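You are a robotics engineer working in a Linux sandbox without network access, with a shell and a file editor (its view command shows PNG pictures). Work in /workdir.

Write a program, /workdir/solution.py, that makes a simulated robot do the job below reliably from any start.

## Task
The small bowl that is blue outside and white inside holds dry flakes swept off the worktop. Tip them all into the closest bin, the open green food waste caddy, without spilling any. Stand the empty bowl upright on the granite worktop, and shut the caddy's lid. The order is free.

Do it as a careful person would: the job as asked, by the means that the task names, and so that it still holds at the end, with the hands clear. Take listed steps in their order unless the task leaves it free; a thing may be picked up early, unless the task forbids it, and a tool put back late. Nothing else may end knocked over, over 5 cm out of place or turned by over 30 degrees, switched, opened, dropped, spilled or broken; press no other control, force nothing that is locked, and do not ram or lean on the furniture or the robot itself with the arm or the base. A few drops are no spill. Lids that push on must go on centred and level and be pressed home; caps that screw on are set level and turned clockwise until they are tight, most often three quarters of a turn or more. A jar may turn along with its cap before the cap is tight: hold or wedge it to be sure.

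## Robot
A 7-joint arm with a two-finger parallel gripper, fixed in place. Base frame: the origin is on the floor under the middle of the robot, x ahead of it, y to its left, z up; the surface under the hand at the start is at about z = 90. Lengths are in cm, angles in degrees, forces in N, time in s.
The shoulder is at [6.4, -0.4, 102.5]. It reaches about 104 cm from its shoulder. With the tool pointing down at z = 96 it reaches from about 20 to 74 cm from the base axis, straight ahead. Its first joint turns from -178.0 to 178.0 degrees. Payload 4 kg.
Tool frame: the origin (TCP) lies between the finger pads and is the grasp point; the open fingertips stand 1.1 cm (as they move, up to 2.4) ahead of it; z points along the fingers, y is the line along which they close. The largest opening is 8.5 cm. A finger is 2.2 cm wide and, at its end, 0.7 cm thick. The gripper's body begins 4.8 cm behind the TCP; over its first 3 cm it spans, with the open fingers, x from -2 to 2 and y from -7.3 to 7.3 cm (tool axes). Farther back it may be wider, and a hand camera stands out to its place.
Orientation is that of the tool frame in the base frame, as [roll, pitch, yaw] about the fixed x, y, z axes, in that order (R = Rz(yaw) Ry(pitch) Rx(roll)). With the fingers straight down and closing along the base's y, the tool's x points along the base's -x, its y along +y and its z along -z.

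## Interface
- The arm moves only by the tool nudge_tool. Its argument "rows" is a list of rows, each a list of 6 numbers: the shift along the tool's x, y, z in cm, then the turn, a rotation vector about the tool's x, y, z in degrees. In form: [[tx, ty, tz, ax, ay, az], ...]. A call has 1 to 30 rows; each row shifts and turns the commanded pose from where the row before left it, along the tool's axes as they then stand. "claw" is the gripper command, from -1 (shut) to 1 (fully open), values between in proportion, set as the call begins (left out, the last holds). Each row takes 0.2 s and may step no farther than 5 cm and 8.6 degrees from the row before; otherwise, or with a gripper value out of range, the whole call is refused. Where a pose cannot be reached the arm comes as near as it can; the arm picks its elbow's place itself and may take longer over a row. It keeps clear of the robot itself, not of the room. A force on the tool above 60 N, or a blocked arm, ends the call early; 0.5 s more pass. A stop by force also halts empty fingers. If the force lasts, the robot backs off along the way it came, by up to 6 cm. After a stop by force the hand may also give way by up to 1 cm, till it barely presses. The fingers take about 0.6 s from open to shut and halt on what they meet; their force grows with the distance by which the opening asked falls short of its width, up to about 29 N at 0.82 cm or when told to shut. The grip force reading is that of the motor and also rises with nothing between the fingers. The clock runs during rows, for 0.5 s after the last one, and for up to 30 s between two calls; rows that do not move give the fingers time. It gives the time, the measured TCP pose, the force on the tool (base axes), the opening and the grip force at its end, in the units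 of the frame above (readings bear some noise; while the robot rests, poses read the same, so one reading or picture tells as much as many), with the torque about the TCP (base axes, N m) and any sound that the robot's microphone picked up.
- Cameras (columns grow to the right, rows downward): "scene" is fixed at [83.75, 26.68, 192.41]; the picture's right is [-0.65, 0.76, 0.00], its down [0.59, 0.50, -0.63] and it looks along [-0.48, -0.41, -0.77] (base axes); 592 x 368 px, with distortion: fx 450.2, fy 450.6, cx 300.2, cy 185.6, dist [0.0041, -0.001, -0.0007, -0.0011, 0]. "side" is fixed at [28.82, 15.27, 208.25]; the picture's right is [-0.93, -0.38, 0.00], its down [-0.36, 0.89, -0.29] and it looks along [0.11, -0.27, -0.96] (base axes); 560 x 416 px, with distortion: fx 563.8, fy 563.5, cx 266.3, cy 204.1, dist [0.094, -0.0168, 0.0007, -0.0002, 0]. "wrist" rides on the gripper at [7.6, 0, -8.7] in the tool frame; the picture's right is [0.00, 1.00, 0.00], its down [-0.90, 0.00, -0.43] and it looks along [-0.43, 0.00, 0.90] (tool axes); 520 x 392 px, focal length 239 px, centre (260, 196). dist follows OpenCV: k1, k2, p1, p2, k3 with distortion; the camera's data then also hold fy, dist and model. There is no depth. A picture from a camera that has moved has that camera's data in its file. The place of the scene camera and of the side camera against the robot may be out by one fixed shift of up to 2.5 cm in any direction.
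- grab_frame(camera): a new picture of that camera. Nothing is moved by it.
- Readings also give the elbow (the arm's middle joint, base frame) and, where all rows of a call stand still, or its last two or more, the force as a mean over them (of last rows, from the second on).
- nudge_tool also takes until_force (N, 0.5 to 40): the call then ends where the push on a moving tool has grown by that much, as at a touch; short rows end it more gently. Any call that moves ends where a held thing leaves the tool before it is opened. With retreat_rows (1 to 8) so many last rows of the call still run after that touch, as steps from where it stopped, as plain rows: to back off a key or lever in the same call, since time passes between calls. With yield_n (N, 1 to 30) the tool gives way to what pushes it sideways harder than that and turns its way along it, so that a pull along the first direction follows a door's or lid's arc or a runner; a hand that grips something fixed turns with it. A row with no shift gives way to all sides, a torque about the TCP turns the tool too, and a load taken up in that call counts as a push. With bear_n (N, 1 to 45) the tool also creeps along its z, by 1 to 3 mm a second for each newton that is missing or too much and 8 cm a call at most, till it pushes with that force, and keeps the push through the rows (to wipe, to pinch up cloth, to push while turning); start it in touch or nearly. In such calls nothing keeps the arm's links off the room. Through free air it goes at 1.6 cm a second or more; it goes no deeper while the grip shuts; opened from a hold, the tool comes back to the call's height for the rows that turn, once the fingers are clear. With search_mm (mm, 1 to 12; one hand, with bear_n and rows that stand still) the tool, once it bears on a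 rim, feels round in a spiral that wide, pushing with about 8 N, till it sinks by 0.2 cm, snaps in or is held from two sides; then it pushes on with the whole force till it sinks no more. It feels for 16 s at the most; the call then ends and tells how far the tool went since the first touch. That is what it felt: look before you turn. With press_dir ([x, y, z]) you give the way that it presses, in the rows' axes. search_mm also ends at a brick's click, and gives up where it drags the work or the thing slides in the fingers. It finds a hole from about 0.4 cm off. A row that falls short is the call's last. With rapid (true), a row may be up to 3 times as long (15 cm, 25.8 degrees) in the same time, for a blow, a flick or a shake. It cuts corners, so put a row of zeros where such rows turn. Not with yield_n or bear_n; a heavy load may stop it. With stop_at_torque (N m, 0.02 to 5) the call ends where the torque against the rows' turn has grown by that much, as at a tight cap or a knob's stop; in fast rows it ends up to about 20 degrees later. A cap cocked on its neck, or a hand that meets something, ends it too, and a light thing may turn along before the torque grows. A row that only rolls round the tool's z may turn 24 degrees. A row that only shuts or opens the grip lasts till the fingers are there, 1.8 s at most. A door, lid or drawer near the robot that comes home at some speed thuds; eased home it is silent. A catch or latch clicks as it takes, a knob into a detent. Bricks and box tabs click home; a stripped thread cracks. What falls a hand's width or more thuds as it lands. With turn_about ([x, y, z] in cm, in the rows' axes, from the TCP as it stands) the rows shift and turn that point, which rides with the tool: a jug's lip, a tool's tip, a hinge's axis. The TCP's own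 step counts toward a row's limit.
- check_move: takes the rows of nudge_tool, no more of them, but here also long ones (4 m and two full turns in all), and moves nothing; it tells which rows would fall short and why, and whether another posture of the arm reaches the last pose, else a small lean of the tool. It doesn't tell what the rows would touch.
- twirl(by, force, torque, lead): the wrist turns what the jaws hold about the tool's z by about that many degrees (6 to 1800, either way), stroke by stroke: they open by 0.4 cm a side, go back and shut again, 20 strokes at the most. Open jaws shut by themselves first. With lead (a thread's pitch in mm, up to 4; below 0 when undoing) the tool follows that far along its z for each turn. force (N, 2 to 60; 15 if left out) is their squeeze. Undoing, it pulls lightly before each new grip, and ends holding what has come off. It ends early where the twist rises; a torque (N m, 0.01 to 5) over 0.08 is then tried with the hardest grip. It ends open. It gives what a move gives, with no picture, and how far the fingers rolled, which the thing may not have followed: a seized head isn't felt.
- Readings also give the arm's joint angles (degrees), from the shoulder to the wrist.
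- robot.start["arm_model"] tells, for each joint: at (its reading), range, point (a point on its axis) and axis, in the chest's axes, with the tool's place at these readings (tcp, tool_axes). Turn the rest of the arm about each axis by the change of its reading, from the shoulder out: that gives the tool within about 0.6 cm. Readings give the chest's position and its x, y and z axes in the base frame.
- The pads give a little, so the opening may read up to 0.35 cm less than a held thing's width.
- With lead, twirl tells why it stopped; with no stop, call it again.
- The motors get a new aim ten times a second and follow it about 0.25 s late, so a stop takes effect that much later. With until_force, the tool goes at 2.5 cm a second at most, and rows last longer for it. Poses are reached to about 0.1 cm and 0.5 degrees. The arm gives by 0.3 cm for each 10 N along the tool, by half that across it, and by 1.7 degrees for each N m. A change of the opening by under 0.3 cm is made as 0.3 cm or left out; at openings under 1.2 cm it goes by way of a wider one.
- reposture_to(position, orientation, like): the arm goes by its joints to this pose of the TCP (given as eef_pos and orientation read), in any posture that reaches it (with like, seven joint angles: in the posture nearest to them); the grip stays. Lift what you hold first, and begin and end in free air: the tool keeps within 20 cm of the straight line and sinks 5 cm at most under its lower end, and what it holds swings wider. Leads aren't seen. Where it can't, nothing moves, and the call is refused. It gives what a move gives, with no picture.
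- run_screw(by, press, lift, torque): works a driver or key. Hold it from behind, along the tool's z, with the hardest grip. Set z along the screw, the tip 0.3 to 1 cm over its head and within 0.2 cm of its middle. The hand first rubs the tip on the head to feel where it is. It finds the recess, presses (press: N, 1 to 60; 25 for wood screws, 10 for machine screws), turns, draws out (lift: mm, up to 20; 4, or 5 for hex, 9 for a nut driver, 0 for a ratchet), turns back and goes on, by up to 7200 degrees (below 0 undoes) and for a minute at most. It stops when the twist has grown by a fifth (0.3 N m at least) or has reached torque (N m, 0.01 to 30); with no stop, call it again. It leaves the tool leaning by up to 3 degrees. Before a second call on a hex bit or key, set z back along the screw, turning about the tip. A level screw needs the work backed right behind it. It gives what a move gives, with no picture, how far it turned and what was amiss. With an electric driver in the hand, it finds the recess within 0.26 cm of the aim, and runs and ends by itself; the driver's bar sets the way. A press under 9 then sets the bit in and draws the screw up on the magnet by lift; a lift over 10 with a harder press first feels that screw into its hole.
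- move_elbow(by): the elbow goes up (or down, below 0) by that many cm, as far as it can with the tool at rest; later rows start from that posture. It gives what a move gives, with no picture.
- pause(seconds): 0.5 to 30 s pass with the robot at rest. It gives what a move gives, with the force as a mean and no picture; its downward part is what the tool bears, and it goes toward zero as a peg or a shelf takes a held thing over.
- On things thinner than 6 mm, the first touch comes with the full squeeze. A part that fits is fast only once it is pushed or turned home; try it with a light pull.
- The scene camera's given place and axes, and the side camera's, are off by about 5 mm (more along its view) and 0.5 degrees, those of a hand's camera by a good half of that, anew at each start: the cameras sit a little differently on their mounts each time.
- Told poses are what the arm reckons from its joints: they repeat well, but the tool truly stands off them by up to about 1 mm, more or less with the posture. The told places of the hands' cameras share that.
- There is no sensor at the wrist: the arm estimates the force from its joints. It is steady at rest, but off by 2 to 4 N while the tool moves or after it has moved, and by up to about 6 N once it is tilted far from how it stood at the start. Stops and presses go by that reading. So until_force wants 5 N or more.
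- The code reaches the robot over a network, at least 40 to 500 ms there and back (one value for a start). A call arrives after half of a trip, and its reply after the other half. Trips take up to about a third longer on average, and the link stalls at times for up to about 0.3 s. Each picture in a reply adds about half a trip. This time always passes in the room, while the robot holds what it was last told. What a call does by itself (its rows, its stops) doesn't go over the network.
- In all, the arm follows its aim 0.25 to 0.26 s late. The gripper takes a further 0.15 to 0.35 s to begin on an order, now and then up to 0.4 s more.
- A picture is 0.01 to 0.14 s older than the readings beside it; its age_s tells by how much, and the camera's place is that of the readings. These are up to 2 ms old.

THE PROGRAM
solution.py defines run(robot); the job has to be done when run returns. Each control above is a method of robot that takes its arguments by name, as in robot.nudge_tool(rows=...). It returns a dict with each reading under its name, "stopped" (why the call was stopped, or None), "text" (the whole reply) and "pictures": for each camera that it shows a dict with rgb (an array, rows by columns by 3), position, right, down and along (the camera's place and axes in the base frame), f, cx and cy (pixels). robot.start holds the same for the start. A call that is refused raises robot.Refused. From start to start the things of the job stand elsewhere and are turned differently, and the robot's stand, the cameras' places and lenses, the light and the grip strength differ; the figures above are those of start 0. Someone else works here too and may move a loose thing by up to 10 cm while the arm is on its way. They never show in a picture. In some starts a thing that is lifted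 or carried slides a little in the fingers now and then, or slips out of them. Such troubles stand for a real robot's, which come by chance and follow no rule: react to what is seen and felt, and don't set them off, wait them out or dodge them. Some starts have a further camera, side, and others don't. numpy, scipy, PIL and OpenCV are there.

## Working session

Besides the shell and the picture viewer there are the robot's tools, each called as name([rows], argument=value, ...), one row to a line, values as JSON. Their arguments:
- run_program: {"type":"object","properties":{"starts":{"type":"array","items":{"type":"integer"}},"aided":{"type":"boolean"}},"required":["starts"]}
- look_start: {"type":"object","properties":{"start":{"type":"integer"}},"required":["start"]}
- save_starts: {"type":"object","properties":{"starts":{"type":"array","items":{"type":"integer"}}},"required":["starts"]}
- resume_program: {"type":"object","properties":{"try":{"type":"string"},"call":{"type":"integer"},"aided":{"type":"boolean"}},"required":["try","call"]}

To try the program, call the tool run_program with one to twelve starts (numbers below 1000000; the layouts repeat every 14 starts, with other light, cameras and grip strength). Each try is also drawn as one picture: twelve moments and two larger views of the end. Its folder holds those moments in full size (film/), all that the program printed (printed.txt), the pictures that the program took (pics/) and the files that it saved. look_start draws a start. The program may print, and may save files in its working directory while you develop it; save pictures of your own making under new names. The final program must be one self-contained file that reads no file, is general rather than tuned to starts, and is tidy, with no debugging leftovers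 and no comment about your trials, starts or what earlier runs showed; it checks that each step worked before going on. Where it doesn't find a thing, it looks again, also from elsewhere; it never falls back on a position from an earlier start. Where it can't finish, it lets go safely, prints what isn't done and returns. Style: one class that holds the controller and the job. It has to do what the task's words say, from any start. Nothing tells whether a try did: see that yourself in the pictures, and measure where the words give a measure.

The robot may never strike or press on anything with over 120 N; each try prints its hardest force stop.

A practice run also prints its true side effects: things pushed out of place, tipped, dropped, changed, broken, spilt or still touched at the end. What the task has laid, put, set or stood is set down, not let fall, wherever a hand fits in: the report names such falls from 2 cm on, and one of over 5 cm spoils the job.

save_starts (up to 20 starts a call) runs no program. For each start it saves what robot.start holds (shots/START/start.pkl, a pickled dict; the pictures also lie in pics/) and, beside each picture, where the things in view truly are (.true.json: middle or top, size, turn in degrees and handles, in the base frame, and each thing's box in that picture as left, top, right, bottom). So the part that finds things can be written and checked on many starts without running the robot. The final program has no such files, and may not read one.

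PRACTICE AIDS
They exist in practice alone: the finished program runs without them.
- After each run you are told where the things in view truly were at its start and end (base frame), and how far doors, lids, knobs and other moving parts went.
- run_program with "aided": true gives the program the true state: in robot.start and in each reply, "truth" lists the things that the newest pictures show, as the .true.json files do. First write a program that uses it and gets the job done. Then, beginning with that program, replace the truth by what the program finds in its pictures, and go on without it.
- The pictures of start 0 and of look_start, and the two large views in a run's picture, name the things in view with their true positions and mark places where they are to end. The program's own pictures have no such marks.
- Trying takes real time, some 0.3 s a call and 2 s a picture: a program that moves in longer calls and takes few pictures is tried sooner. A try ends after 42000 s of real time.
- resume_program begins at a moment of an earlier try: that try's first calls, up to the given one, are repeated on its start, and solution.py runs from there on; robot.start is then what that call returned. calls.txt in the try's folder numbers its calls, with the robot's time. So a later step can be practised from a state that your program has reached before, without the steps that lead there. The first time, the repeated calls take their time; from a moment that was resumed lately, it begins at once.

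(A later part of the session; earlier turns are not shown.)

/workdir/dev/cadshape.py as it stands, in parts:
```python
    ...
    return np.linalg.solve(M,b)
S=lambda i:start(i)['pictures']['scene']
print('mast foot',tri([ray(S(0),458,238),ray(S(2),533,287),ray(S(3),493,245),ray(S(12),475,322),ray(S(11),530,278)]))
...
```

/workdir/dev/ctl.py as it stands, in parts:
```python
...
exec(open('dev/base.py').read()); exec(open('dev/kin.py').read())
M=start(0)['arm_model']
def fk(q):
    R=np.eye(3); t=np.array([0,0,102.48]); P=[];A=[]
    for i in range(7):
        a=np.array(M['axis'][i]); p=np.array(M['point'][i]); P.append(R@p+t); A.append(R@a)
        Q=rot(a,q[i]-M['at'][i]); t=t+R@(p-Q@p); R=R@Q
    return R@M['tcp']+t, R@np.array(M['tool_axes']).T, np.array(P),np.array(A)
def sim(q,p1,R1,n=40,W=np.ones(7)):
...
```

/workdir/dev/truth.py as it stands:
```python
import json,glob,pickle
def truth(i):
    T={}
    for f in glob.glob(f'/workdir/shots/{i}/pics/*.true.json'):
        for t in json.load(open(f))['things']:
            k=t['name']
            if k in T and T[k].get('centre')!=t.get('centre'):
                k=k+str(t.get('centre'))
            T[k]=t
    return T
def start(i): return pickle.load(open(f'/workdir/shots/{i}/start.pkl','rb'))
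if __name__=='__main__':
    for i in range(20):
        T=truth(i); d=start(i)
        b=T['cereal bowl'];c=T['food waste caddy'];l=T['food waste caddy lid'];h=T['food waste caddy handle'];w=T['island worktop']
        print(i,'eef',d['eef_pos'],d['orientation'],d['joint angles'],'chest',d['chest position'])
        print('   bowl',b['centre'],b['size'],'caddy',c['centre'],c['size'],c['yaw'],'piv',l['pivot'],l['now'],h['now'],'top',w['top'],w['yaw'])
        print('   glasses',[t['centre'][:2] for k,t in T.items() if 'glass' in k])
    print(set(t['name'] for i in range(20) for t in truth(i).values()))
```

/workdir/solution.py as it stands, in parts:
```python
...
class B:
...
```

View /workdir/dev/m.png

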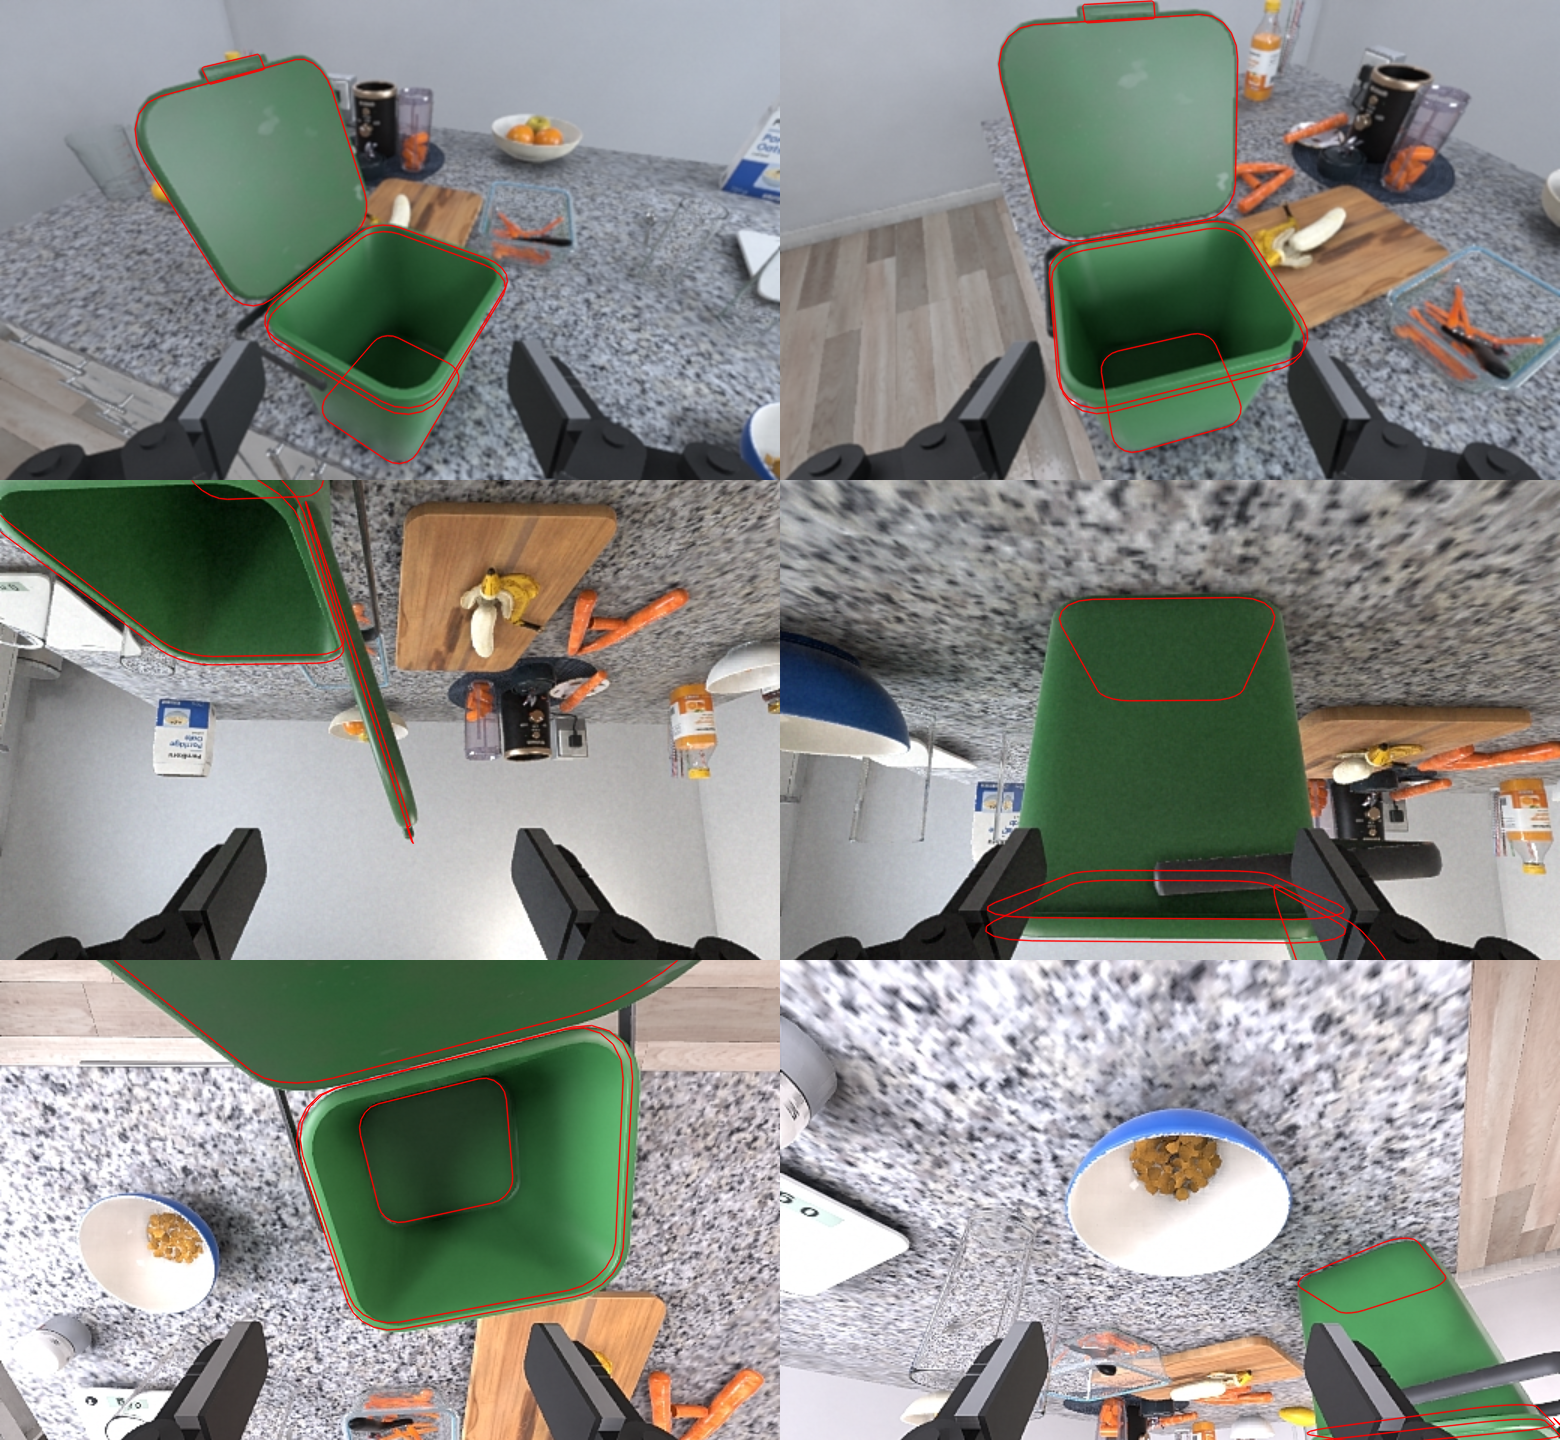

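```bash
cd /workdir && mkdir -p src && cat > src/a_head.py <<'E'
"""Tip the bowl's flakes into the caddy, stand the bowl on the worktop and shut the caddy.

The bowl and the caddy are found by laying their outlines over the pictures. Each move is
first played through on a model of the arm, which picks the grip, the side to pour from and
the way there. Lengths are in cm, angles in degrees and forces in N.
"""
import cv2
import numpy as np
from scipy.spatial.transform import Rotation, Slerp

X, Y, Z = np.eye(3)
WORKTOP = 90.0
CLUTTER_TOP = WORKTOP + 16.0        # clear glassware can't be seen, so travel stays above it

# The bowl's frame lies in the middle of its rim: z is up, x leads away from the fingers.
BOWL_RADIUS, BOWL_HEIGHT, FOOT_RADIUS = 7.45, 6.8, 3.1
WALL_LEAN = 16.0
PINCH = np.array([-7.15, 0.0, -0.4])
RIM_OPENING = 3.6

# The caddy's frame lies under its middle: z is up, x leads away from the hinge.
CADDY_HALF, CADDY_FOOT_HALF, CADDY_HEIGHT, CORNER = (9.5, 10.8), (7.4, 8.7), 18.8, 3.8
HINGE = np.array([-9.5, 0.0, 18.9])
LID_LENGTH, LID_THICKNESS, LID_OPEN = 20.2, 1.2, 108.0

# Balls (x, y, z, radius) that cover the hand, in tool axes; the first two are the shut fingers.
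HAND = np.array([
    [0, 0, 1.2, 1.3], [0, 0, -1, 1.7], [0, 2.6, -3.5, 2.3], [0, -2.6, -3.5, 2.3],
    [0, 4.6, -6.2, 2.6], [0, -4.6, -6.2, 2.6], [0, 0, -8.5, 4], [0, 0, -12.5, 4.3],
    [8.3, 0, -10.2, 2.7], [-5, 0, -10, 3], [5.5, 2.6, -15.5, 3], [5.5, -2.6, -15.5, 3],
    [0, 0, -17, 4.3], [0, 0, -22, 4.6], [0, 0, -26.5, 5.3]])
ARM_RADII = np.array([6.0, 6.0, 7.0, 5.5, 5.0, 5.0, 5.0, 6.0])
MAST, MAST_RADIUS = np.array([-4.0, 15.0]), 7.0


class Trouble(Exception):
    """A step of the job can't be done."""


def turn(axis, angle):
    """Rotation matrices about a unit axis, for any array of angles."""
    cross = np.cross(np.eye(3), axis)
    angle = np.radians(np.asarray(angle, float))[..., None, None]
    return np.eye(3) + np.sin(angle) * cross + (1 - np.cos(angle)) * (cross @ cross)


def apply(axes, vector):
    return (axes @ np.asarray(vector, float)[..., None])[..., 0]


def inverse(axes):
    return np.swapaxes(axes, -1, -2)


def vec(*parts):
    return np.stack(np.broadcast_arrays(*parts), -1).astype(float)


def length(vector):
    return np.sqrt(np.square(vector).sum(-1))


def bearing(vector):
    return np.degrees(np.arctan2(vector[..., 1], vector[..., 0]))


def lean(vector):
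    """The angle between a vector and straight up."""
    return np.degrees(np.arctan2(length(vector[..., :2]), vector[..., 2]))


def wrap(angle):
    return (angle + 180) % 360 - 180


def short_of(value, wanted):
    """A cost that grows from where a value falls below what is wanted."""
    return np.square(np.maximum(wanted - value, 0))


def slab_distance(points, middle, half, corner):
    """Signed distance from a box whose upright edges are rounded."""
    over = np.abs(points - middle) - half
    x, y, z = over[..., 0] + corner, over[..., 1] + corner, over[..., 2]
    side = np.hypot(np.maximum(x, 0), np.maximum(y, 0)) + np.minimum(np.maximum(x, y), 0) - corner
    return np.hypot(np.maximum(side, 0), np.maximum(z, 0)) + np.minimum(np.maximum(side, z), 0)


def ring(radius, height, count):
    return apply(turn(Z, np.arange(count) * 360 / count), [radius, 0, height])


def rounded_rectangle(half, corner, height):
    arcs = apply(turn(Z, 7.5 + 15 * np.arange(24)), [corner, 0, height])
    return arcs + np.sign(arcs) * [half[0] - corner, half[1] - corner, 0]


E
cat > src/b_arm.py <<'E'
class CaddyJob:
    """The arm's controller, its eyes and the job."""

    def __init__(self, robot):
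        self.robot = robot
        self.reading = robot.start
        self.model = {key: np.array(value, float) for key, value in robot.start["arm_model"].items()}
        self.chest = np.array(robot.start["chest position"])
        self.random = np.random.default_rng(0)
        self.camera_shifts = {name: np.zeros(3) for name in robot.start["pictures"] if name != "wrist"}
        self.caddy = None       # x, y and bearing of the caddy's frame
        self.lid = LID_OPEN
        self.bowl = None        # middle of the rim, where the bowl stands or last stood
        self.grip = None        # the tool's place and axes in the frame of the held bowl
        self.to_do = ["tip the flakes into the caddy", "stand the bowl on the worktop", "shut the lid"]

    # ---- The model of the arm ----

    def pose(self):
        axes = Rotation.from_euler("xyz", self.reading["orientation"], degrees=True).as_matrix()
        return np.array(self.reading["eef_pos"]), axes

    def joints(self):
        return np.array(self.reading["joint angles"])

    def forward(self, joints):
        """The tool's place and axes, and each joint's place and axis, at these joint angles."""
        axes = np.broadcast_to(np.eye(3), joints.shape[:-1] + (3, 3))
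        place, last, hubs, spindles = self.chest, np.zeros(3), [], []
        for i, (point, axis) in enumerate(zip(self.model["point"], self.model["axis"])):
            place, last = place + axes @ (point - last), point
            hubs.append(place)
            spindles.append(axes @ axis)
            axes = axes @ turn(axis / length(axis), joints[..., i] - self.model["at"][i])
        return (place + axes @ (self.model["tcp"] - last), axes @ self.model["tool_axes"].T,
                np.stack(hubs, -2), np.stack(spindles, -2))

    def settle(self, joints, place, axes, steps):
        """Joint angles that bring the tool to a pose with the least motion, as the arm does it."""
        for _ in range(steps):
            tcp, now, hubs, spindles = self.forward(joints)
            rates = np.concatenate([np.cross(spindles, tcp[..., None, :] - hubs) / 30, spindles], -1)
            miss = np.concatenate([(place - tcp) / 30, np.cross(now, axes, axis=-2).sum(-1) / 2], -1)
            push = np.linalg.solve(inverse(rates) @ rates + 1e-3 * np.eye(6), miss[..., None])
            joints = joints + np.clip(np.degrees(rates @ push)[..., 0], -40, 40)
        return joints

    def posture(self, place, axes, swivel, wrist):
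        """Joint angles for a pose, with the elbow swivelled from the top and the wrist bent either way."""
        points = self.model["point"]
        upper, fore = length(points[3] - points[1]), length(points[5] - points[3])
        reach = place - length(self.model["tcp"] - points[5]) * axes[..., 2] - self.chest - points[1]
        span = length(reach)
        spread = np.degrees(np.arccos(np.clip((upper**2 + span**2 - fore**2) / (2 * upper * span), -1, 0.999)))
        elbow = apply(turn(Z, bearing(reach)) @ turn(Y, lean(reach)) @ turn(Z, swivel) @ turn(Y, -spread), upper * Z)
        behind = (elbow * reach)[..., :2].sum(-1) < 0
        q1, q2 = wrap(bearing(elbow) + 180 * behind), np.where(behind, -1, 1) * lean(elbow)
        frame = turn(Z, q1) @ turn(Y, q2)
        forearm = apply(inverse(frame), reach - elbow)
        q3, q4 = -bearing(forearm), lean(forearm)
        hand = inverse(frame @ turn(Z, -q3) @ turn(Y, q4)) @ axes
        way = np.where(wrist < 0, -1, 1)
        q5, q6 = -bearing(way[..., None] * hand[..., 2]), way * lean(hand[..., 2])
        q7 = bearing(way[..., None] * hand[..., 2, :])
        return self.settle(vec(q1, q2, q3, q4, q5, q6, q7), place, axes, 3)

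    def follow(self, joints, places, axes):
        """The joint angles along each of many paths of the tool."""
        path = [np.broadcast_to(joints, (len(places), 7))]
        for k in range(places.shape[1]):
            path.append(self.settle(path[-1], places[:, k], axes[:, k], 2))
        return np.stack(path[1:], 1)

    def body(self, joints):
        """The middles and radii of balls that cover the hand and the arm."""
        tcp, axes, hubs, _ = self.forward(joints)
        shoulder, elbow, wrist = (hubs[..., i:i + 1, :] for i in (1, 3, 5))
        balls = [tcp[..., None, :] + HAND[:, :3] @ inverse(axes),
                 shoulder + np.linspace(0.55, 1, 3)[:, None] * (elbow - shoulder),
                 elbow + np.linspace(0.2, 1, 5)[:, None] * (wrist - elbow)]
        return np.concatenate(balls, -2), np.concatenate([HAND[:, 3], ARM_RADII])

    # ---- The model of the room ----

    @staticmethod
    def caddy_frame(caddy):
        return np.array([caddy[0], caddy[1], WORKTOP]), turn(Z, caddy[2])

    def caddy_distance(self, points, lid=None):
        """Distance from the caddy, its handle and its lid; a given lid angle may swing down from there."""
        place, axes = self.caddy_frame(self.caddy)
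        local = (points - place) @ axes
        x, y, z = np.moveaxis(local - HINGE, -1, 0)
        angle = np.radians(self.lid) if lid is None else np.minimum(np.abs(np.arctan2(z, x)), np.radians(lid))
        on_lid = vec(x * np.cos(angle) + z * np.sin(angle), y, z * np.cos(angle) - x * np.sin(angle))
        half_lid = np.array([LID_LENGTH / 2, CADDY_HALF[1], LID_THICKNESS / 2])
        return np.minimum.reduce([
            slab_distance(local, CADDY_HEIGHT / 2 * Z, [*CADDY_HALF, CADDY_HEIGHT / 2], CORNER),
            slab_distance(local, [-6.3, 0, 15.5], [6.9, 11.7, 1.2], 1.0),
            slab_distance(on_lid, half_lid * [1, 0, 1], half_lid, CORNER)])

    def strain(self, joints, balls, radii):
        """A cost for postures near the joints' ends or near the robot's own mast and column."""
        low, high = self.model["range"].T
        ends = short_of(np.minimum(joints - low, high - joints), 14).sum(-1) / 25
        stretch = short_of(joints[..., 3], 28) / 80
        mast = (length(balls[..., :2] - MAST) - radii).min(-1) - MAST_RADIUS
        column = length(balls[..., :10, :2] - self.model["point"][0, :2]).min(-1)
        return ends + stretch + short_of(mast, 3) + short_of(column, 20) / 4

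    def path_cost(self, joints, places, axes):
        """What it costs the arm to run these paths, and the balls that it sweeps."""
        path = self.follow(joints, places, axes)
        balls, radii = self.body(path)
        miss = length(balls[..., :len(HAND), :] - places[..., None, :] - HAND[:, :3] @ inverse(axes))
        steps = np.abs(np.diff(path, axis=1)).max(-1)
        cost = (self.strain(path, balls, radii).max(1) + 10 * short_of(0.3, miss.max((1, 2)))
                + short_of(20, steps.max(1)) / 100 + steps.sum(1) / 400)
        return cost, balls, radii

    def search(self, cost, bounds, count=400, rounds=8):
        """The cheapest choice within named bounds, and its cost, by breeding random choices."""
        low, high = np.array(list(bounds.values()), float).T
        choices, costs = np.empty((0, len(low))), np.empty(0)
        fresh = self.random.uniform(low, high, (3 * count, len(low)))
        for spread in np.geomspace(0.25, 0.04, rounds):
            choices = np.concatenate([choices, fresh])
            costs = np.concatenate([costs, cost(dict(zip(bounds, fresh.T)))])
            best = np.argsort(costs)[:max(4, int(count * spread / 2))]
            choices, costs = choices[best], costs[best]
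            noise = self.random.normal(size=(count, len(low))) * (self.random.random((count, len(low))) < 0.5)
            fresh = np.clip(self.random.choice(choices, count) + spread * (high - low) * noise, low, high)
        return dict(zip(bounds, choices[:1].T)), costs[0]

    # ---- Moving ----

    def nudge(self, rows, **options):
        self.reading = self.robot.nudge_tool(rows=np.asarray(rows, float).tolist(), **options)

    def set_opening(self, opening):
        self.nudge(np.zeros((1, 6)), claw=float(np.clip(opening / 4.25 - 1, -1, 1)))

    def move(self, places, axes, pace=1.0, **options):
        """Run the tool smoothly through these poses. Tells whether it got to the last one."""
        here, now = self.pose()
        places = np.vstack([here, places])
        turns = Rotation.from_matrix(np.concatenate([now[None], np.reshape(axes, (-1, 3, 3))]))
        angles = np.degrees((turns[:-1].inv() * turns[1:]).magnitude())
        spans = np.maximum(length(np.diff(places, axis=0)) / 4, angles / 7) / pace
        marks = np.concatenate([[0], np.cumsum(spans + 1e-6)])
        stages = np.linspace(0, marks[-1], int(marks[-1] / 26) + 2)
        for begin, end in zip(stages, stages[1:]):
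            ranks = np.arange(1, np.ceil(end - begin) + 3)
            speeds = np.minimum(np.minimum(ranks, ranks[::-1]), 3)
            at = np.minimum(begin + (end - begin) * np.cumsum([0, *speeds]) / speeds.sum(), marks[-1])
            way = vec(*(np.interp(at, marks, column) for column in places.T))
            held = Slerp(marks, turns)(at)
            self.nudge(np.hstack([held[:-1].inv().apply(np.diff(way, axis=0)),
                                  (held[:-1].inv() * held[1:]).as_rotvec(degrees=True)]), **options)
            if self.reading["stopped"] or length(self.pose()[0] - way[-1]) > 1.5:
                return False
        return (turns[-1].inv() * Rotation.from_matrix(self.pose()[1])).magnitude() < np.radians(5)

    def shift(self, offset, pace=1.0, **options):
        place, axes = self.pose()
        return self.move(place + offset, axes, pace, **options)

    def free_air_cost(self, balls, radii):
        near = (self.caddy_distance(balls) - radii).min(-1)
        return short_of(near, 5) / 2 + short_of((balls[..., 2] - radii).min(-1), CLUTTER_TOP + 2) / 2

    def back_off(self):
        """Take the empty hand straight out into free air."""
        place, axes = self.pose()

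        def cost(c):
            offset = vec(c["x"], c["y"], c["z"])
            places = place + np.linspace(0.1, 1, 8)[:, None] * offset[:, None]
            arm, balls, radii = self.path_cost(self.joints(), places, np.broadcast_to(axes, places.shape + (3,)))
            near = self.free_air_cost(balls, radii)
            return arm / 4 + near.max(1) + near.mean(1) + 2 * near[:, -1] + length(offset) / 10

        c, _ = self.search(cost, dict(x=(-10, 10), y=(-10, 10), z=(0, 15)), 100)
        offset = vec(c["x"], c["y"], c["z"])[0]
        if length(offset) > 1:
            self.shift(offset)

    def travel(self, goal):
        """Take the empty hand by its joints to a posture, round the caddy and over the clutter."""
        begin = self.joints()
        share = np.linspace(0, 1, 37)
        bends = np.stack([np.interp(share, [0, 1 / 3, 2 / 3, 1], peak) for peak in np.eye(4)[1:3]], -1)

        def paths(c):
            detours = vec(*c.values()).reshape(-1, 2, 7)
            return begin + share[:, None] * (goal - begin) + bends @ (60 * detours * np.abs(detours))

        def trouble(path):
            balls, radii = self.body(path)
            return self.free_air_cost(balls, radii) + self.strain(path, balls, radii) / 2

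        def cost(c):
            path = paths(c)
            near = trouble(path)
            return near.max(1) + 4 * near.mean(1) + length(np.diff(path, axis=1)).sum(1) / 100

        bounds = {i: (-1, 1) for i in range(14)}
        path = paths(dict.fromkeys(bounds, np.zeros(1)))[0]
        allowed = trouble(path)[[0, -1]].max()
        stops = [36] if np.abs(goal - begin).max() < 50 else [12, 24, 36]
        if trouble(path).max() > allowed + 0.3:
            path, stops = paths(self.search(cost, bounds, 120)[0])[0], [12, 24, 36]
        if trouble(path).max() > max(allowed + 1, 6):
            return False
        for last, stop in zip([0] + stops, stops):
            places, axes, _, _ = self.forward(path[last + 1:stop + 1])
            try:
                self.reading = self.robot.reposture_to(
                    position=places[-1].tolist(), like=path[stop].tolist(),
                    orientation=Rotation.from_matrix(axes[-1]).as_euler("xyz", degrees=True).tolist())
            except self.robot.Refused:
                if not self.move(places, axes):
                    return False
            if self.reading["stopped"]:
                return False
        return length(self.body(self.joints())[0] - self.body(goal)[0]).max() < 4

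    def travel_cost(self, joints):
        return length((joints - self.joints()) * [1, 1, 1, 1, 0.7, 1, 0.5]) / 150

E
cat > src/d_plan.py <<'E'
    # ---- Planning the bowl's way ----

    @staticmethod
    def rim_grip(side, slant):
        """The tool's place and axes in the bowl's frame when it pinches the wall under the rim."""
        axes = turn(Y, 180 - WALL_LEAN) @ turn(Z, np.where(side < 0, -90, 90)) @ turn(Y, slant)
        wall = apply(turn(Y, 180 - WALL_LEAN), Z)
        return PINCH + wall - axes[..., 2], axes

    @staticmethod
    def tool_path(middles, frames, grip):
        """The tool's poses for these poses of the bowl."""
        return middles + apply(frames, grip[0][..., None, :]), frames @ grip[1][..., None, :, :]

    def held_bowl(self):
        """The middle of the held bowl's rim, and its axes."""
        place, axes = self.pose()
        frame = axes @ self.grip[1].T
        return place - frame @ self.grip[0], frame

    @staticmethod
    def bowl_shell():
        return np.concatenate([ring(BOWL_RADIUS, 0, 16), ring(6.2, -3.5, 10), ring(FOOT_RADIUS, -BOWL_HEIGHT, 6)])

    @staticmethod
    def carry_path(c, begin, heading, end):
        """A level bowl's poses on a curve from one place to another, while it swings round."""
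        share = np.linspace(0, 1, 15)[1:, None]
        out, home = (vec(c[key + "x"], c[key + "y"], c[key + "z"])[:, None] for key in ("out_", "in_"))
        detour = 3 * share * (1 - share) * ((1 - share) * out * np.abs(out) + share * home * np.abs(home))
        middles = begin[..., None, :] + share * (end - begin)[..., None, :] + 40 * detour
        return middles, turn(Z, np.asarray(heading)[..., None] + share[:, 0] * c["swing"][:, None])

    def tilt_path(self, c, heading, tilts):
        """The bowl's poses while it tilts with its lip over the caddy's mouth."""
        toward = (heading + c["lip"])[:, None] + c["twist"][:, None] * tilts / POUR_TILT
        tilted = turn(Z, toward) @ turn(Y, tilts)
        hang = -((self.bowl_shell() - BOWL_RADIUS * X) @ inverse(turn(Y, tilts)))[..., 2].min(-1)
        aim = vec(self.caddy[0] + c["aim_x"], self.caddy[1] + c["aim_y"], WORKTOP + CADDY_HEIGHT + c["gap"])
        lips = aim[:, None] + hang[:, None] * Z - 1.5 * turn(Z, toward)[..., 0]
        return lips - BOWL_RADIUS * tilted[..., 0], tilted @ turn(Z, -c["lip"])[:, None]

    def pour_path(self, c, begin, heading):
        """The bowl's poses from a lifted place on until it is tipped right over."""
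        tilt = self.tilt_path(c, heading + c["swing"], np.linspace(0, POUR_TILT, TILT_STEPS + 1))
        carry = self.carry_path(c, begin, heading, tilt[0][:, 0])
        return [np.concatenate([first, second[:, 1:]], 1) for first, second in zip(carry, tilt)]

    def laden_cost(self, joints, middles, frames, grip, low_steps=0):
        """The cost of taking the bowl along these poses; the first low_steps lie among the clutter."""
        cost, balls, radii = self.path_cost(joints, *self.tool_path(middles, frames, grip))
        shell = middles[..., None, :] + self.bowl_shell() @ inverse(frames)
        near = (self.caddy_distance(balls) - radii).min(1)
        bowl_near = self.caddy_distance(shell[:, low_steps:]).min((1, 2))
        lowest = np.minimum((balls[..., 2] - radii).min(-1), shell[..., 2].min(-1))[:, low_steps:].min(1)
        return (cost + short_of(near[:, :len(HAND)].min(1), 3.5) + short_of(near[:, len(HAND):].min(1), 5) / 2
                + 2 * short_of(bowl_near, 2.8) + short_of(lowest, CLUTTER_TOP + 1.5)
                + length(np.diff(middles, axis=1)).sum(1) / 80), balls, radii

    @staticmethod
    def pour_cost(c):
        """A cost for pouring from high up, off the middle of the mouth or near the fingers."""
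        return ((c["lip"] / 55)**2 + (c["twist"] / 80)**2 + ((c["gap"] - 3) / 4)**2
                + (c["aim_x"]**2 + c["aim_y"]**2) / 8)

    def pick_path(self, c):
        """The bowl's heading, and its poses from the height of travel down to where it stands."""
        heading = bearing(self.bowl - self.chest) + c["round"]
        share = np.linspace(1, 0, 6)[:, None]
        middles = self.bowl + share * vec(c["lift_x"], c["lift_y"], LIFT)[:, None]
        return heading, middles, np.repeat(turn(Z, heading)[:, None], len(share), 1)

    def plan_pick(self):
        """A grip and a posture over the bowl from which the whole pour can be done."""
        def start(c):
            heading, middles, frames = self.pick_path(c)
            grip = self.rim_grip(c["side"], c["slant"])
            places, axes = self.tool_path(middles, frames, grip)
            return heading, middles, frames, grip, self.posture(places[:, 0], axes[:, 0], c["swivel"], c["wrist"])

        def cost(c):
            heading, middles, frames, grip, joints = start(c)
            order = [0, 2, 4, 5, 3, 1, 0]
            path = [np.concatenate([low[:, order], high], 1)
                    for low, high in zip((middles, frames), self.pour_path(c, middles[:, 0], heading))]
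            total, balls, radii = self.laden_cost(joints, *path, grip, len(order) - 1)
            shell = middles[:, :-1, None, :] + self.bowl_shell()
            hand = balls[:, 3] - self.bowl
            depth = np.clip(CLUTTER_TOP - balls[:, 3, :, 2] + radii, 0, 5)
            outside = np.maximum(length(hand[..., :2]) + radii - BOWL_RADIUS, 0)
            beyond = np.clip((hand[..., 0] + radii + 8) / 8, 0.1, 3)
            return (total + self.pour_cost(c) + (depth * outside * beyond).max(1) / 25
                    + short_of(self.caddy_distance(shell).min((1, 2)), 2) / 2
                    + (c["slant"] / 30)**2 + (c["lift_x"]**2 + c["lift_y"]**2) / 30 + self.travel_cost(joints) / 3)

        bounds = dict(round=(-50, 70), side=(-1, 1), slant=(-30, 30), swivel=(-45, 45), wrist=(-0.3, 1),
                      lift_x=(-6, 1), lift_y=(-6, 6), **CARRY_BOUNDS, **POUR_BOUNDS)
        c, price = self.search(cost, bounds, 400, 14)
        return c, start(c)[-1][0], price

    def plan_pour(self):
        """The held bowl's poses from where it is until it is tipped right over."""
        middle, frame = self.held_bowl()
        heading = bearing(frame[:, 0])

        def cost(c):
            return self.laden_cost(self.joints(), *self.pour_path(c, middle, heading), self.grip)[0] + self.pour_cost(c)

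        c, price = self.search(cost, dict(**CARRY_BOUNDS, **POUR_BOUNDS), 300, 12)
        return c, [part[0] for part in self.pour_path(c, middle, heading)], price

    # ---- Planning the work on the lid ----

    def plan_lid_stroke(self, angles, along, across, most_lean):
        """A posture and the tool's poses that lead the shut fingertips on the lid through these angles."""
        place, frame = self.caddy_frame(self.caddy)

        def stroke(c):
            spot = vec(c["along"], c["across"], LID_THICKNESS + HAND[0, 3])[:, None]
            tips = place + (HINGE + apply(turn(Y, -angles), spot)) @ frame.T
            axes = turn(Z, c["toward"]) @ turn(Y, 180 - c["lean"]) @ turn(Z, c["roll"])
            places = tips - apply(axes, HAND[0, :3])[:, None]
            joints = self.posture(places[:, 0], axes, c["swivel"], c["wrist"])
            return joints, places, np.repeat(axes[:, None], len(angles), 1)

        def cost(c):
            joints, places, axes = stroke(c)
            total, balls, radii = self.path_cost(joints, places, axes)
            near = self.caddy_distance(balls, np.minimum(angles, self.lid)[:, None]) - radii
            return (total + short_of(near[:, 0].min(1), 3.5) + 3 * short_of(near[:, :, 2:6].min((1, 2)), 1.2)
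                    + short_of(near[:, :, 6:].min((1, 2)), 3) + self.travel_cost(joints)
                    + short_of((balls[..., 2] - radii).min((1, 2)), CLUTTER_TOP + 2)
                    + (c["across"] / across)**2 / 3 + (c["lean"] / most_lean)**2 / 2)

        bounds = dict(along=along, across=(-across, across), toward=(-180, 180), lean=(0, most_lean),
                      roll=(-200, 200), swivel=(-45, 45), wrist=(-0.3, 1))
        c, price = self.search(cost, bounds, 300)
        return [part[0] for part in stroke(c)], c, price

E
python3 - <<'E'
s=open('/workdir/src/a_head.py').read()
s=s.replace('''

class Trouble''','''
# The bowl's way, and the choices that are open in planning it.
LIFT, POUR_TILT, TILT_STEPS = 19.0, 125.0, 10
CARRY_BOUNDS = dict(swing=(-200, 200), out_x=(-1, 0.5), out_y=(-0.8, 0.8), out_z=(0, 0.9),
                    in_x=(-1, 0.5), in_y=(-0.8, 0.8), in_z=(0, 0.9))
POUR_BOUNDS = dict(lip=(-65, 65), twist=(-50, 50), gap=(3, 10), aim_x=(-3, 3), aim_y=(-3, 3))


class Trouble''')
open('/workdir/src/a_head.py','w').write(s)
E
cat > dev/plantest.py <<'E'
import sys,time; sys.path.insert(0,'dev')
from truth import *
exec(''.join(open('src/'+f).read() for f in ['a_head.py','b_arm.py','d_plan.py']))
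class R: pass
fm=lambda c:' '.join(f'{k}={v[0]:.{0 if abs(v[0])>10 else 1}f}' for k,v in c.items())
for i in map(int,sys.argv[1:]):
    r=R(); r.start=start(i); T=truth(i); j=CaddyJob(r)
    j.caddy=np.array([*T['food waste caddy']['centre'][:2],T['food waste caddy']['yaw']-90]); j.bowl=np.array([*T['cereal bowl']['centre'][:2],96.8])
    t=time.time(); c,q,p=j.plan_pick(); print(i,'pick',round(p,2),round(time.time()-t,1),fm(c),q.round())
    t=time.time(); (q,_,_),c,p=j.plan_lid_stroke(np.linspace(124,62,8),(12,17.5),7,85); print('    push',round(p,2),round(time.time()-t,1),fm(c),q.round())
    j.lid=3;(q,_,_),c,p=j.plan_lid_stroke(np.linspace(22,0,3),(14,15.5),3,40); print('    press',round(p,2),fm(c),q.round())
E
export OMP_NUM_THREADS=1 OPENBLAS_NUM_THREADS=1; python3 dev/plantest.py 0 1 2 3 4 5 6 > /tmp/a & python3 dev/plantest.py 7 8 9 10 11 12 13 > /tmp/b; wait; cat /tmp/a /tmp/b
```

```text
0 pick 2.87 3.5 round=13 side=0.4 slant=7.2 swivel=34 wrist=0.8 lift_x=0.1 lift_y=0.3 swing=-60 out_x=0.4 out_y=-0.2 out_z=0.4 in_x=0.5 in_y=0.2 in_z=0.5 lip=2.1 twist=-5.6 gap=3.0 aim_x=-0.2 aim_y=0.0 [-64.  32. -56.  58.  18.  86.  96.]
    push 1.46 0.3 along=13 across=-3.3 toward=47 lean=70 roll=200 swivel=22 wrist=0.2 [ 11. -17.  73. 123. -50.  90.  98.]
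    press 0.14 along=15 across=-0.0 toward=18 lean=7.8 roll=-1.4 swivel=-45 wrist=0.5 [  46.   28.   78.   63.  -34.  102. -141.]
1 pick 21.0 3.3 round=70 side=0.8 slant=-30 swivel=39 wrist=0.3 lift_x=-2.1 lift_y=-1.6 swing=14 out_x=0.3 out_y=-0.1 out_z=0.1 in_x=0.3 in_y=-0.2 in_z=0.3 lip=19 twist=13 gap=10.0 aim_x=1.0 aim_y=-2.7 [-64.  44. -50.  41.  31.  71. 155.]
    push 0.72 0.3 along=17 across=-1.1 toward=19 lean=41 roll=-181 swivel=3.3 wrist=0.1 [-61.  14. -10.  71. -37.  81.  73.]
    press 0.5 along=14 across=0.2 toward=-15 lean=25 roll=18 swivel=26 wrist=0.3 [-24.  40. -33.  35.  26.  84. 153.]
2 pick 3.56 3.3 round=-13 side=0.7 slant=18 swivel=15 wrist=0.6 lift_x=1.0 lift_y=0.1 swing=-45 out_x=0.1 out_y=0.2 out_z=0.5 in_x=0.4 in_y=-0.1 in_z=0.0 lip=4.8 twist=-5.1 gap=4.6 aim_x=1.3 aim_y=-0.9 [-53.  33. -23.  48.  -3.  82.  82.]
    push 0.72 0.3 along=18 across=-1.8 toward=-10 lean=52 roll=-39 swivel=26 wrist=0.2 [  14.  -36.   10.  116.   21.   50. -161.]
    press 0.4 along=14 across=0.0 toward=-11 lean=19 roll=-21 swivel=-1.9 wrist=0.4 [  -7.   22.    4.   59.   -1.   81. -159.]
3 pick 5.12 3.2 round=17 side=-0.3 slant=-2.8 swivel=-23 wrist=0.8 lift_x=-0.4 lift_y=4.1 swing=-25 out_x=-0.3 out_y=-0.4 out_z=0.3 in_x=-0.9 in_y=0.4 in_z=0.5 lip=-38 twist=-43 gap=6.6 aim_x=-0.1 aim_y=1.0 [-33.  30.  36.  52. -30.  91. -54.]
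    push 1.46 0.3 along=17 across=7.0 toward=49 lean=60 roll=-65 swivel=27 wrist=0.4 [-61.  49. -32.  32. -38. 100. -35.]
    press 0.23 along=14 across=0.4 toward=7.1 lean=15 roll=-6.5 swivel=-8.3 wrist=0.3 [   3.   24.   15.   54.  -10.   89. -157.]
4 pick 3.83 3.3 round=50 side=-0.5 slant=15 swivel=14 wrist=0.9 lift_x=-0.7 lift_y=1.4 swing=52 out_x=-0.5 out_y=0.5 out_z=0.7 in_x=0.5 in_y=0.0 in_z=0.2 lip=18 twist=50 gap=4.9 aim_x=0.9 aim_y=-0.5 [-45.  32. -21.  49.   8.  79. -40.]
    push 1.96 0.3 along=13 across=-6.1 toward=-51 lean=74 roll=72 swivel=-23 wrist=0.6 [ 64.  58.  26.  30.  53. 103.  19.]
    press 0.82 along=15 across=-0.3 toward=-11 lean=19 roll=35 swivel=-37 wrist=0.8 [ 45.  29.  62.  59. -25.  86. 141.]
5 pick 5.42 3.3 round=-13 side=0.2 slant=24 swivel=-12 wrist=0.3 lift_x=1.0 lift_y=0.3 swing=-55 out_x=-0.7 out_y=-0.8 out_z=0.7 in_x=-0.2 in_y=0.3 in_z=0.6 lip=-13 twist=-7.6 gap=6.2 aim_x=2.4 aim_y=-1.8 [-22.  24.  24.  64. -36.  82. 102.]
    push 0.44 0.3 along=17 across=-0.0 toward=-27 lean=41 roll=-14 swivel=38 wrist=0.5 [122. -24.  53.  95.  60. 100. 106.]
    press 0.96 along=14 across=-0.0 toward=-20 lean=21 roll=38 swivel=-38 wrist=0.4 [ 26.  33.  58.  51. -28.  86. 139.]
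6 pick 6.45 3.3 round=47 side=-0.9 slant=23 swivel=-2.8 wrist=0.6 lift_x=-4.5 lift_y=0.7 swing=-7.9 out_x=-0.1 out_y=-0.2 out_z=0.7 in_x=-0.7 in_y=-0.5 in_z=0.8 lip=-65 twist=-49 gap=3.0 aim_x=0.2 aim_y=0.2 [-43.  44.   3.  27.  -2.  81. -38.]
    push 1.21 0.3 along=18 across=1.3 toward=72 lean=61 roll=-48 swivel=43 wrist=0.1 [-48.  51. -49.  32. -25. 101. -53.]
    press 0.84 along=14 across=0.4 toward=37 lean=18 roll=-25 swivel=34 wrist=0.8 [ -28.   26.  -66.   66.   22.   84. -148.]
7 pick 6.4 3.5 round=6.1 side=-0.2 slant=-30 swivel=21 wrist=0.8 lift_x=-4.0 lift_y=1.0 swing=0.0 out_x=-0.2 out_y=-0.2 out_z=0.5 in_x=-0.4 in_y=0.0 in_z=0.2 lip=-18 twist=-50 gap=7.2 aim_x=-0.4 aim_y=-2.8 [-62.  42. -27.  38. -16.  98. -71.]
    push 0.71 0.3 along=14 across=-1.1 toward=-67 lean=57 roll=-147 swivel=-23 wrist=0.0 [  49.   40.   31.   52.   38.   93. -122.]
    press 0.31 along=15 across=-0.2 toward=-21 lean=19 roll=-24 swivel=-18 wrist=0.8 [   2.   29.   29.   48.  -13.   87. -158.]
8 pick 3.47 3.4 round=57 side=-0.3 slant=25 swivel=8.2 wrist=0.0 lift_x=-3.9 lift_y=0.5 swing=64 out_x=-0.0 out_y=0.7 out_z=0.5 in_x=-0.1 in_y=0.1 in_z=0.4 lip=-11 twist=1.4 gap=3.4 aim_x=-0.1 aim_y=0.9 [-52.  38. -11.  40.   4.  73. -29.]
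    push 0.82 0.3 along=16 across=-0.2 toward=-38 lean=54 roll=-33 swivel=0.8 wrist=0.0 [ 16. -19.   2. 114.  51.  57. 143.]
    press 0.37 along=14 across=-0.2 toward=-17 lean=20 roll=14 swivel=11 wrist=0.8 [-23.  31. -17.  44.  11.  86. 160.]
9 pick 6.27 3.3 round=-2.4 side=-0.1 slant=-20 swivel=19 wrist=0.7 lift_x=-2.1 lift_y=2.1 swing=-12 out_x=0.2 out_y=-0.4 out_z=0.3 in_x=0.3 in_y=-0.2 in_z=0.1 lip=-16 twist=-50 gap=7.5 aim_x=-1.3 aim_y=-2.3 [-56.  46. -22.  24.  -5.  97. -86.]
    push 1.0 0.3 along=17 across=-2.1 toward=-72 lean=48 roll=53 swivel=-33 wrist=0.7 [43. 35. 48. 50. 21. 91. 54.]
    press 0.95 along=14 across=-0.2 toward=-45 lean=19 roll=43 swivel=-40 wrist=1.0 [ 13.  28.  68.  62. -27.  86. 137.]
10 pick 7.23 3.2 round=-23 side=0.6 slant=17 swivel=-8.5 wrist=0.8 lift_x=1.0 lift_y=0.8 swing=66 out_x=0.0 out_y=-0.3 out_z=0.3 in_x=0.1 in_y=0.7 in_z=0.6 lip=65 twist=48 gap=6.2 aim_x=-2.3 aim_y=-1.3 [-12.  18.  19.  70. -20.  74.  81.]
    push 1.55 0.3 along=17 across=2.0 toward=-37 lean=58 roll=-139 swivel=16 wrist=0.8 [  43.   28.  -29.   68.   70.  103. -143.]
    press 0.79 along=14 across=-0.3 toward=26 lean=18 roll=-27 swivel=33 wrist=0.1 [ -38.   25.  -64.   66.   21.   84. -146.]
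11 pick 4.25 3.3 round=62 side=-0.8 slant=25 swivel=-16 wrist=0.1 lift_x=-2.9 lift_y=1.4 swing=68 out_x=-0.3 out_y=0.6 out_z=0.8 in_x=0.5 in_y=0.3 in_z=0.1 lip=2.5 twist=-15 gap=5.4 aim_x=1.8 aim_y=1.0 [-34.  22.  33.  69. -26.  66.  -4.]
    push 0.95 0.3 along=15 across=-0.2 toward=36 lean=54 roll=-161 swivel=0.3 wrist=0.4 [-69.   2. -12.  98. -54.  87.  81.]
    press 0.31 along=14 across=0.2 toward=-5.3 lean=17 roll=22 swivel=41 wrist=0.5 [-28.  37. -57.  45.  37.  93. 143.]
12 pick 3.05 3.3 round=18 side=0.5 slant=8.4 swivel=12 wrist=1.0 lift_x=0.6 lift_y=0.1 swing=-57 out_x=0.3 out_y=-0.1 out_z=0.0 in_x=0.5 in_y=-0.7 in_z=0.7 lip=-4.7 twist=-7.9 gap=4.0 aim_x=0.8 aim_y=-0.7 [-58.  21. -26.  66.  -6.  85. 117.]
    push 1.07 0.3 along=14 across=-4.1 toward=50 lean=64 roll=23 swivel=22 wrist=0.4 [  7. -17.  57. 118. -49.  85. -95.]
    press 0.26 along=14 across=-0.0 toward=44 lean=9.8 roll=9.5 swivel=-0.8 wrist=0.8 [   8.   21.    2.   58.   -7.   94. -153.]
13 pick 3.41 3.3 round=46 side=-0.9 slant=11 swivel=-40 wrist=0.1 lift_x=-3.0 lift_y=1.4 swing=17 out_x=-0.8 out_y=0.6 out_z=0.5 in_x=0.0 in_y=0.4 in_z=0.5 lip=18 twist=36 gap=4.6 aim_x=0.1 aim_y=0.6 [-35.  40.  52.  41. -44.  94. -20.]
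    push 3.48 0.3 along=18 across=7.0 toward=43 lean=67 roll=-89 swivel=13 wrist=0.3 [-63.  53. -15.  27. -57. 103.  -8.]
    press 0.19 along=15 across=0.1 toward=-33 lean=9.9 roll=-11 swivel=16 wrist=0.4 [-25.  23. -31.  57.  17.  95. 158.]
```

```bash
cd /workdir && cat > dev/aided1.py <<'E'

import pickle
fm=lambda c:' '.join(f'{k}={v[0]:.{0 if abs(v[0])>10 else 1}f}' for k,v in c.items())
class Spy:
    def __init__(s,robot):
        s.r=robot; s.start=robot.start; s.Refused=robot.Refused; s.T={}; s.log=[]; s.tag=''; s.last=robot.start; s.note(robot.start)
    def note(s,r):
        for t in r.get('truth') or []: s.T[t['name']]=t
    def __getattr__(s,name):
        def call(**kw):
            try: r=getattr(s.r,name)(**kw)
            except s.Refused as e: print('REFUSED',name,e); raise
            s.note(r)
            if name=='grab_frame':
                s.log.append(dict(tag=s.tag,cam=kw['camera'],pic=r['pictures'][kw['camera']],truth=r.get('truth'),reading={k:v for k,v in s.last.items() if k not in('pictures','truth')}))
            elif 'eef_pos' in r:
                s.last=r; b=s.T.get('cereal bowl',{})
                known=('time_s','eef_pos','orientation','ft_force','moment','opening','grip_force','joint','elbow','chest')
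                print(' ',name[:5],r['time_s'],r['eef_pos'],'F',r['ft_force'],'op',r['opening'],r['grip_force'],np.round(r['joint angles']).astype(int),'| bowl',b.get('centre'),b.get('tilt'),'lid',s.T.get('food waste caddy lid',{}).get('now'),r['stopped'] or '',[l for l in r['text'].split('\n') if not l.startswith(known)] or '')
            return r
        return call
def run(robot):
    r=Spy(robot); j=CaddyJob(r)
    def snap(tag,cams=('wrist',)):
        r.tag=tag
        for c in cams:
            if c in robot.start['pictures']: r.grab_frame(camera=c)
    def truth():
        T=r.T; j.caddy=np.array([*T['food waste caddy']['centre'][:2],T['food waste caddy']['yaw']-90]); j.bowl=np.array([*T['cereal bowl']['centre'][:2],96.8]); print('truth',j.caddy,j.bowl)
    try:
        truth(); j.back_off()
        for _ in range(3):
            old=j.bowl
            c,q,p=j.plan_pick(); print('pick',p,fm(c),q.round()); print('travel',j.travel(q)); snap('over',('scene','wrist')); truth()
            if length(old-j.bowl)>.5: continue
            h,m,f=j.pick_path(c); g=j.rim_grip(c['side'],c['slant']); P,A=j.tool_path(m,f,g); P,A=P[0],A[0]
            j.set_opening(RIM_OPENING)
            wall=f[0,0]@turn(Y,180-WALL_LEAN)[:,2]
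            j.move([P[3],P[-1]-5*wall],A[:2],.7); snap('near'); truth()
            if length(old-j.bowl)>.5: j.move(P[0],A[0]); continue
            j.move(P[-1],A[-1],.4); snap('at'); truth()
            if length(old-j.bowl)>.5: j.move(P[0],A[0]); continue
            break
        j.set_opening(0); snap('shut'); j.grip=(g[0][0],g[1][0])
        j.move(P[4],A[4],.4); snap('lifted')
        j.move(P[3::-1],A[3::-1],.6); snap('high',('scene','wrist'))
        m,f=[a[0] for a in j.pour_path(c,m[:,0],h)]; Q,B=j.tool_path(m,f,j.grip)
        print('pred',j.follow(j.joints(),Q[None],B[None])[0,[13,-1]].round())
        j.move(Q[:14],B[:14],.6); snap('hover',('scene','side','wrist'))
        j.move(Q[14:19],B[14:19],.5); snap('t62')
        for k in range(19,24): j.move(Q[k],B[k],.4); snap(f't{(k-13)*12.5:.0f}')
        snap('full',('scene','side'))
        j.move(Q[13:][::-1],B[13:][::-1],.7); snap('level')
        j.move(np.vstack([Q[:13][::-1],P[:1]]),np.vstack([B[:13][::-1],A[:1]]),.7)
        j.move(np.vstack([P[1:5],P[5]+Z]),A[1:],.6); snap('low')
        j.shift(-2*Z,.04,until_force=5); snap('down')
        j.set_opening(RIM_OPENING); j.move([P[-1]-5*wall,P[3],P[0]],A[:3],.6); snap('left'); truth()
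        j.set_opening(0)
        (q,P,A),c,p=j.plan_lid_stroke(np.linspace(124,62,8),(12,17.5),7,85); print('push',p,fm(c),q.round()); print('travel',j.travel(q))
        j.move(P,A,.3); r.pause(seconds=1.5); snap('pushed',('scene','side','wrist'))
        j.lid=3
        (q,P,A),c,p=j.plan_lid_stroke(np.linspace(22,0,3),(14,15.5),3,40); print('press',p,fm(c),q.round(),P[-1]); print('travel',j.travel(q))
        j.move(P[-1]+1.5*Z,A[-1],.4); snap('ajar')
        for dz in np.arange(.9,-1.3,-.3):
            j.move(P[-1]+dz*Z,A[-1],.1) if dz>.8 else j.shift(-.3*Z,.1)
            if r.T['food waste caddy lid']['now']<.5: break
        j.shift(2*Z); snap('closed'); j.shift(8*Z); snap('end',('scene','wrist'))
    finally: pickle.dump(r.log,open('log.pkl','wb'))
E
cat src/a_head.py src/b_arm.py src/d_plan.py dev/aided1.py > solution.py
```

```text
(no output)
```

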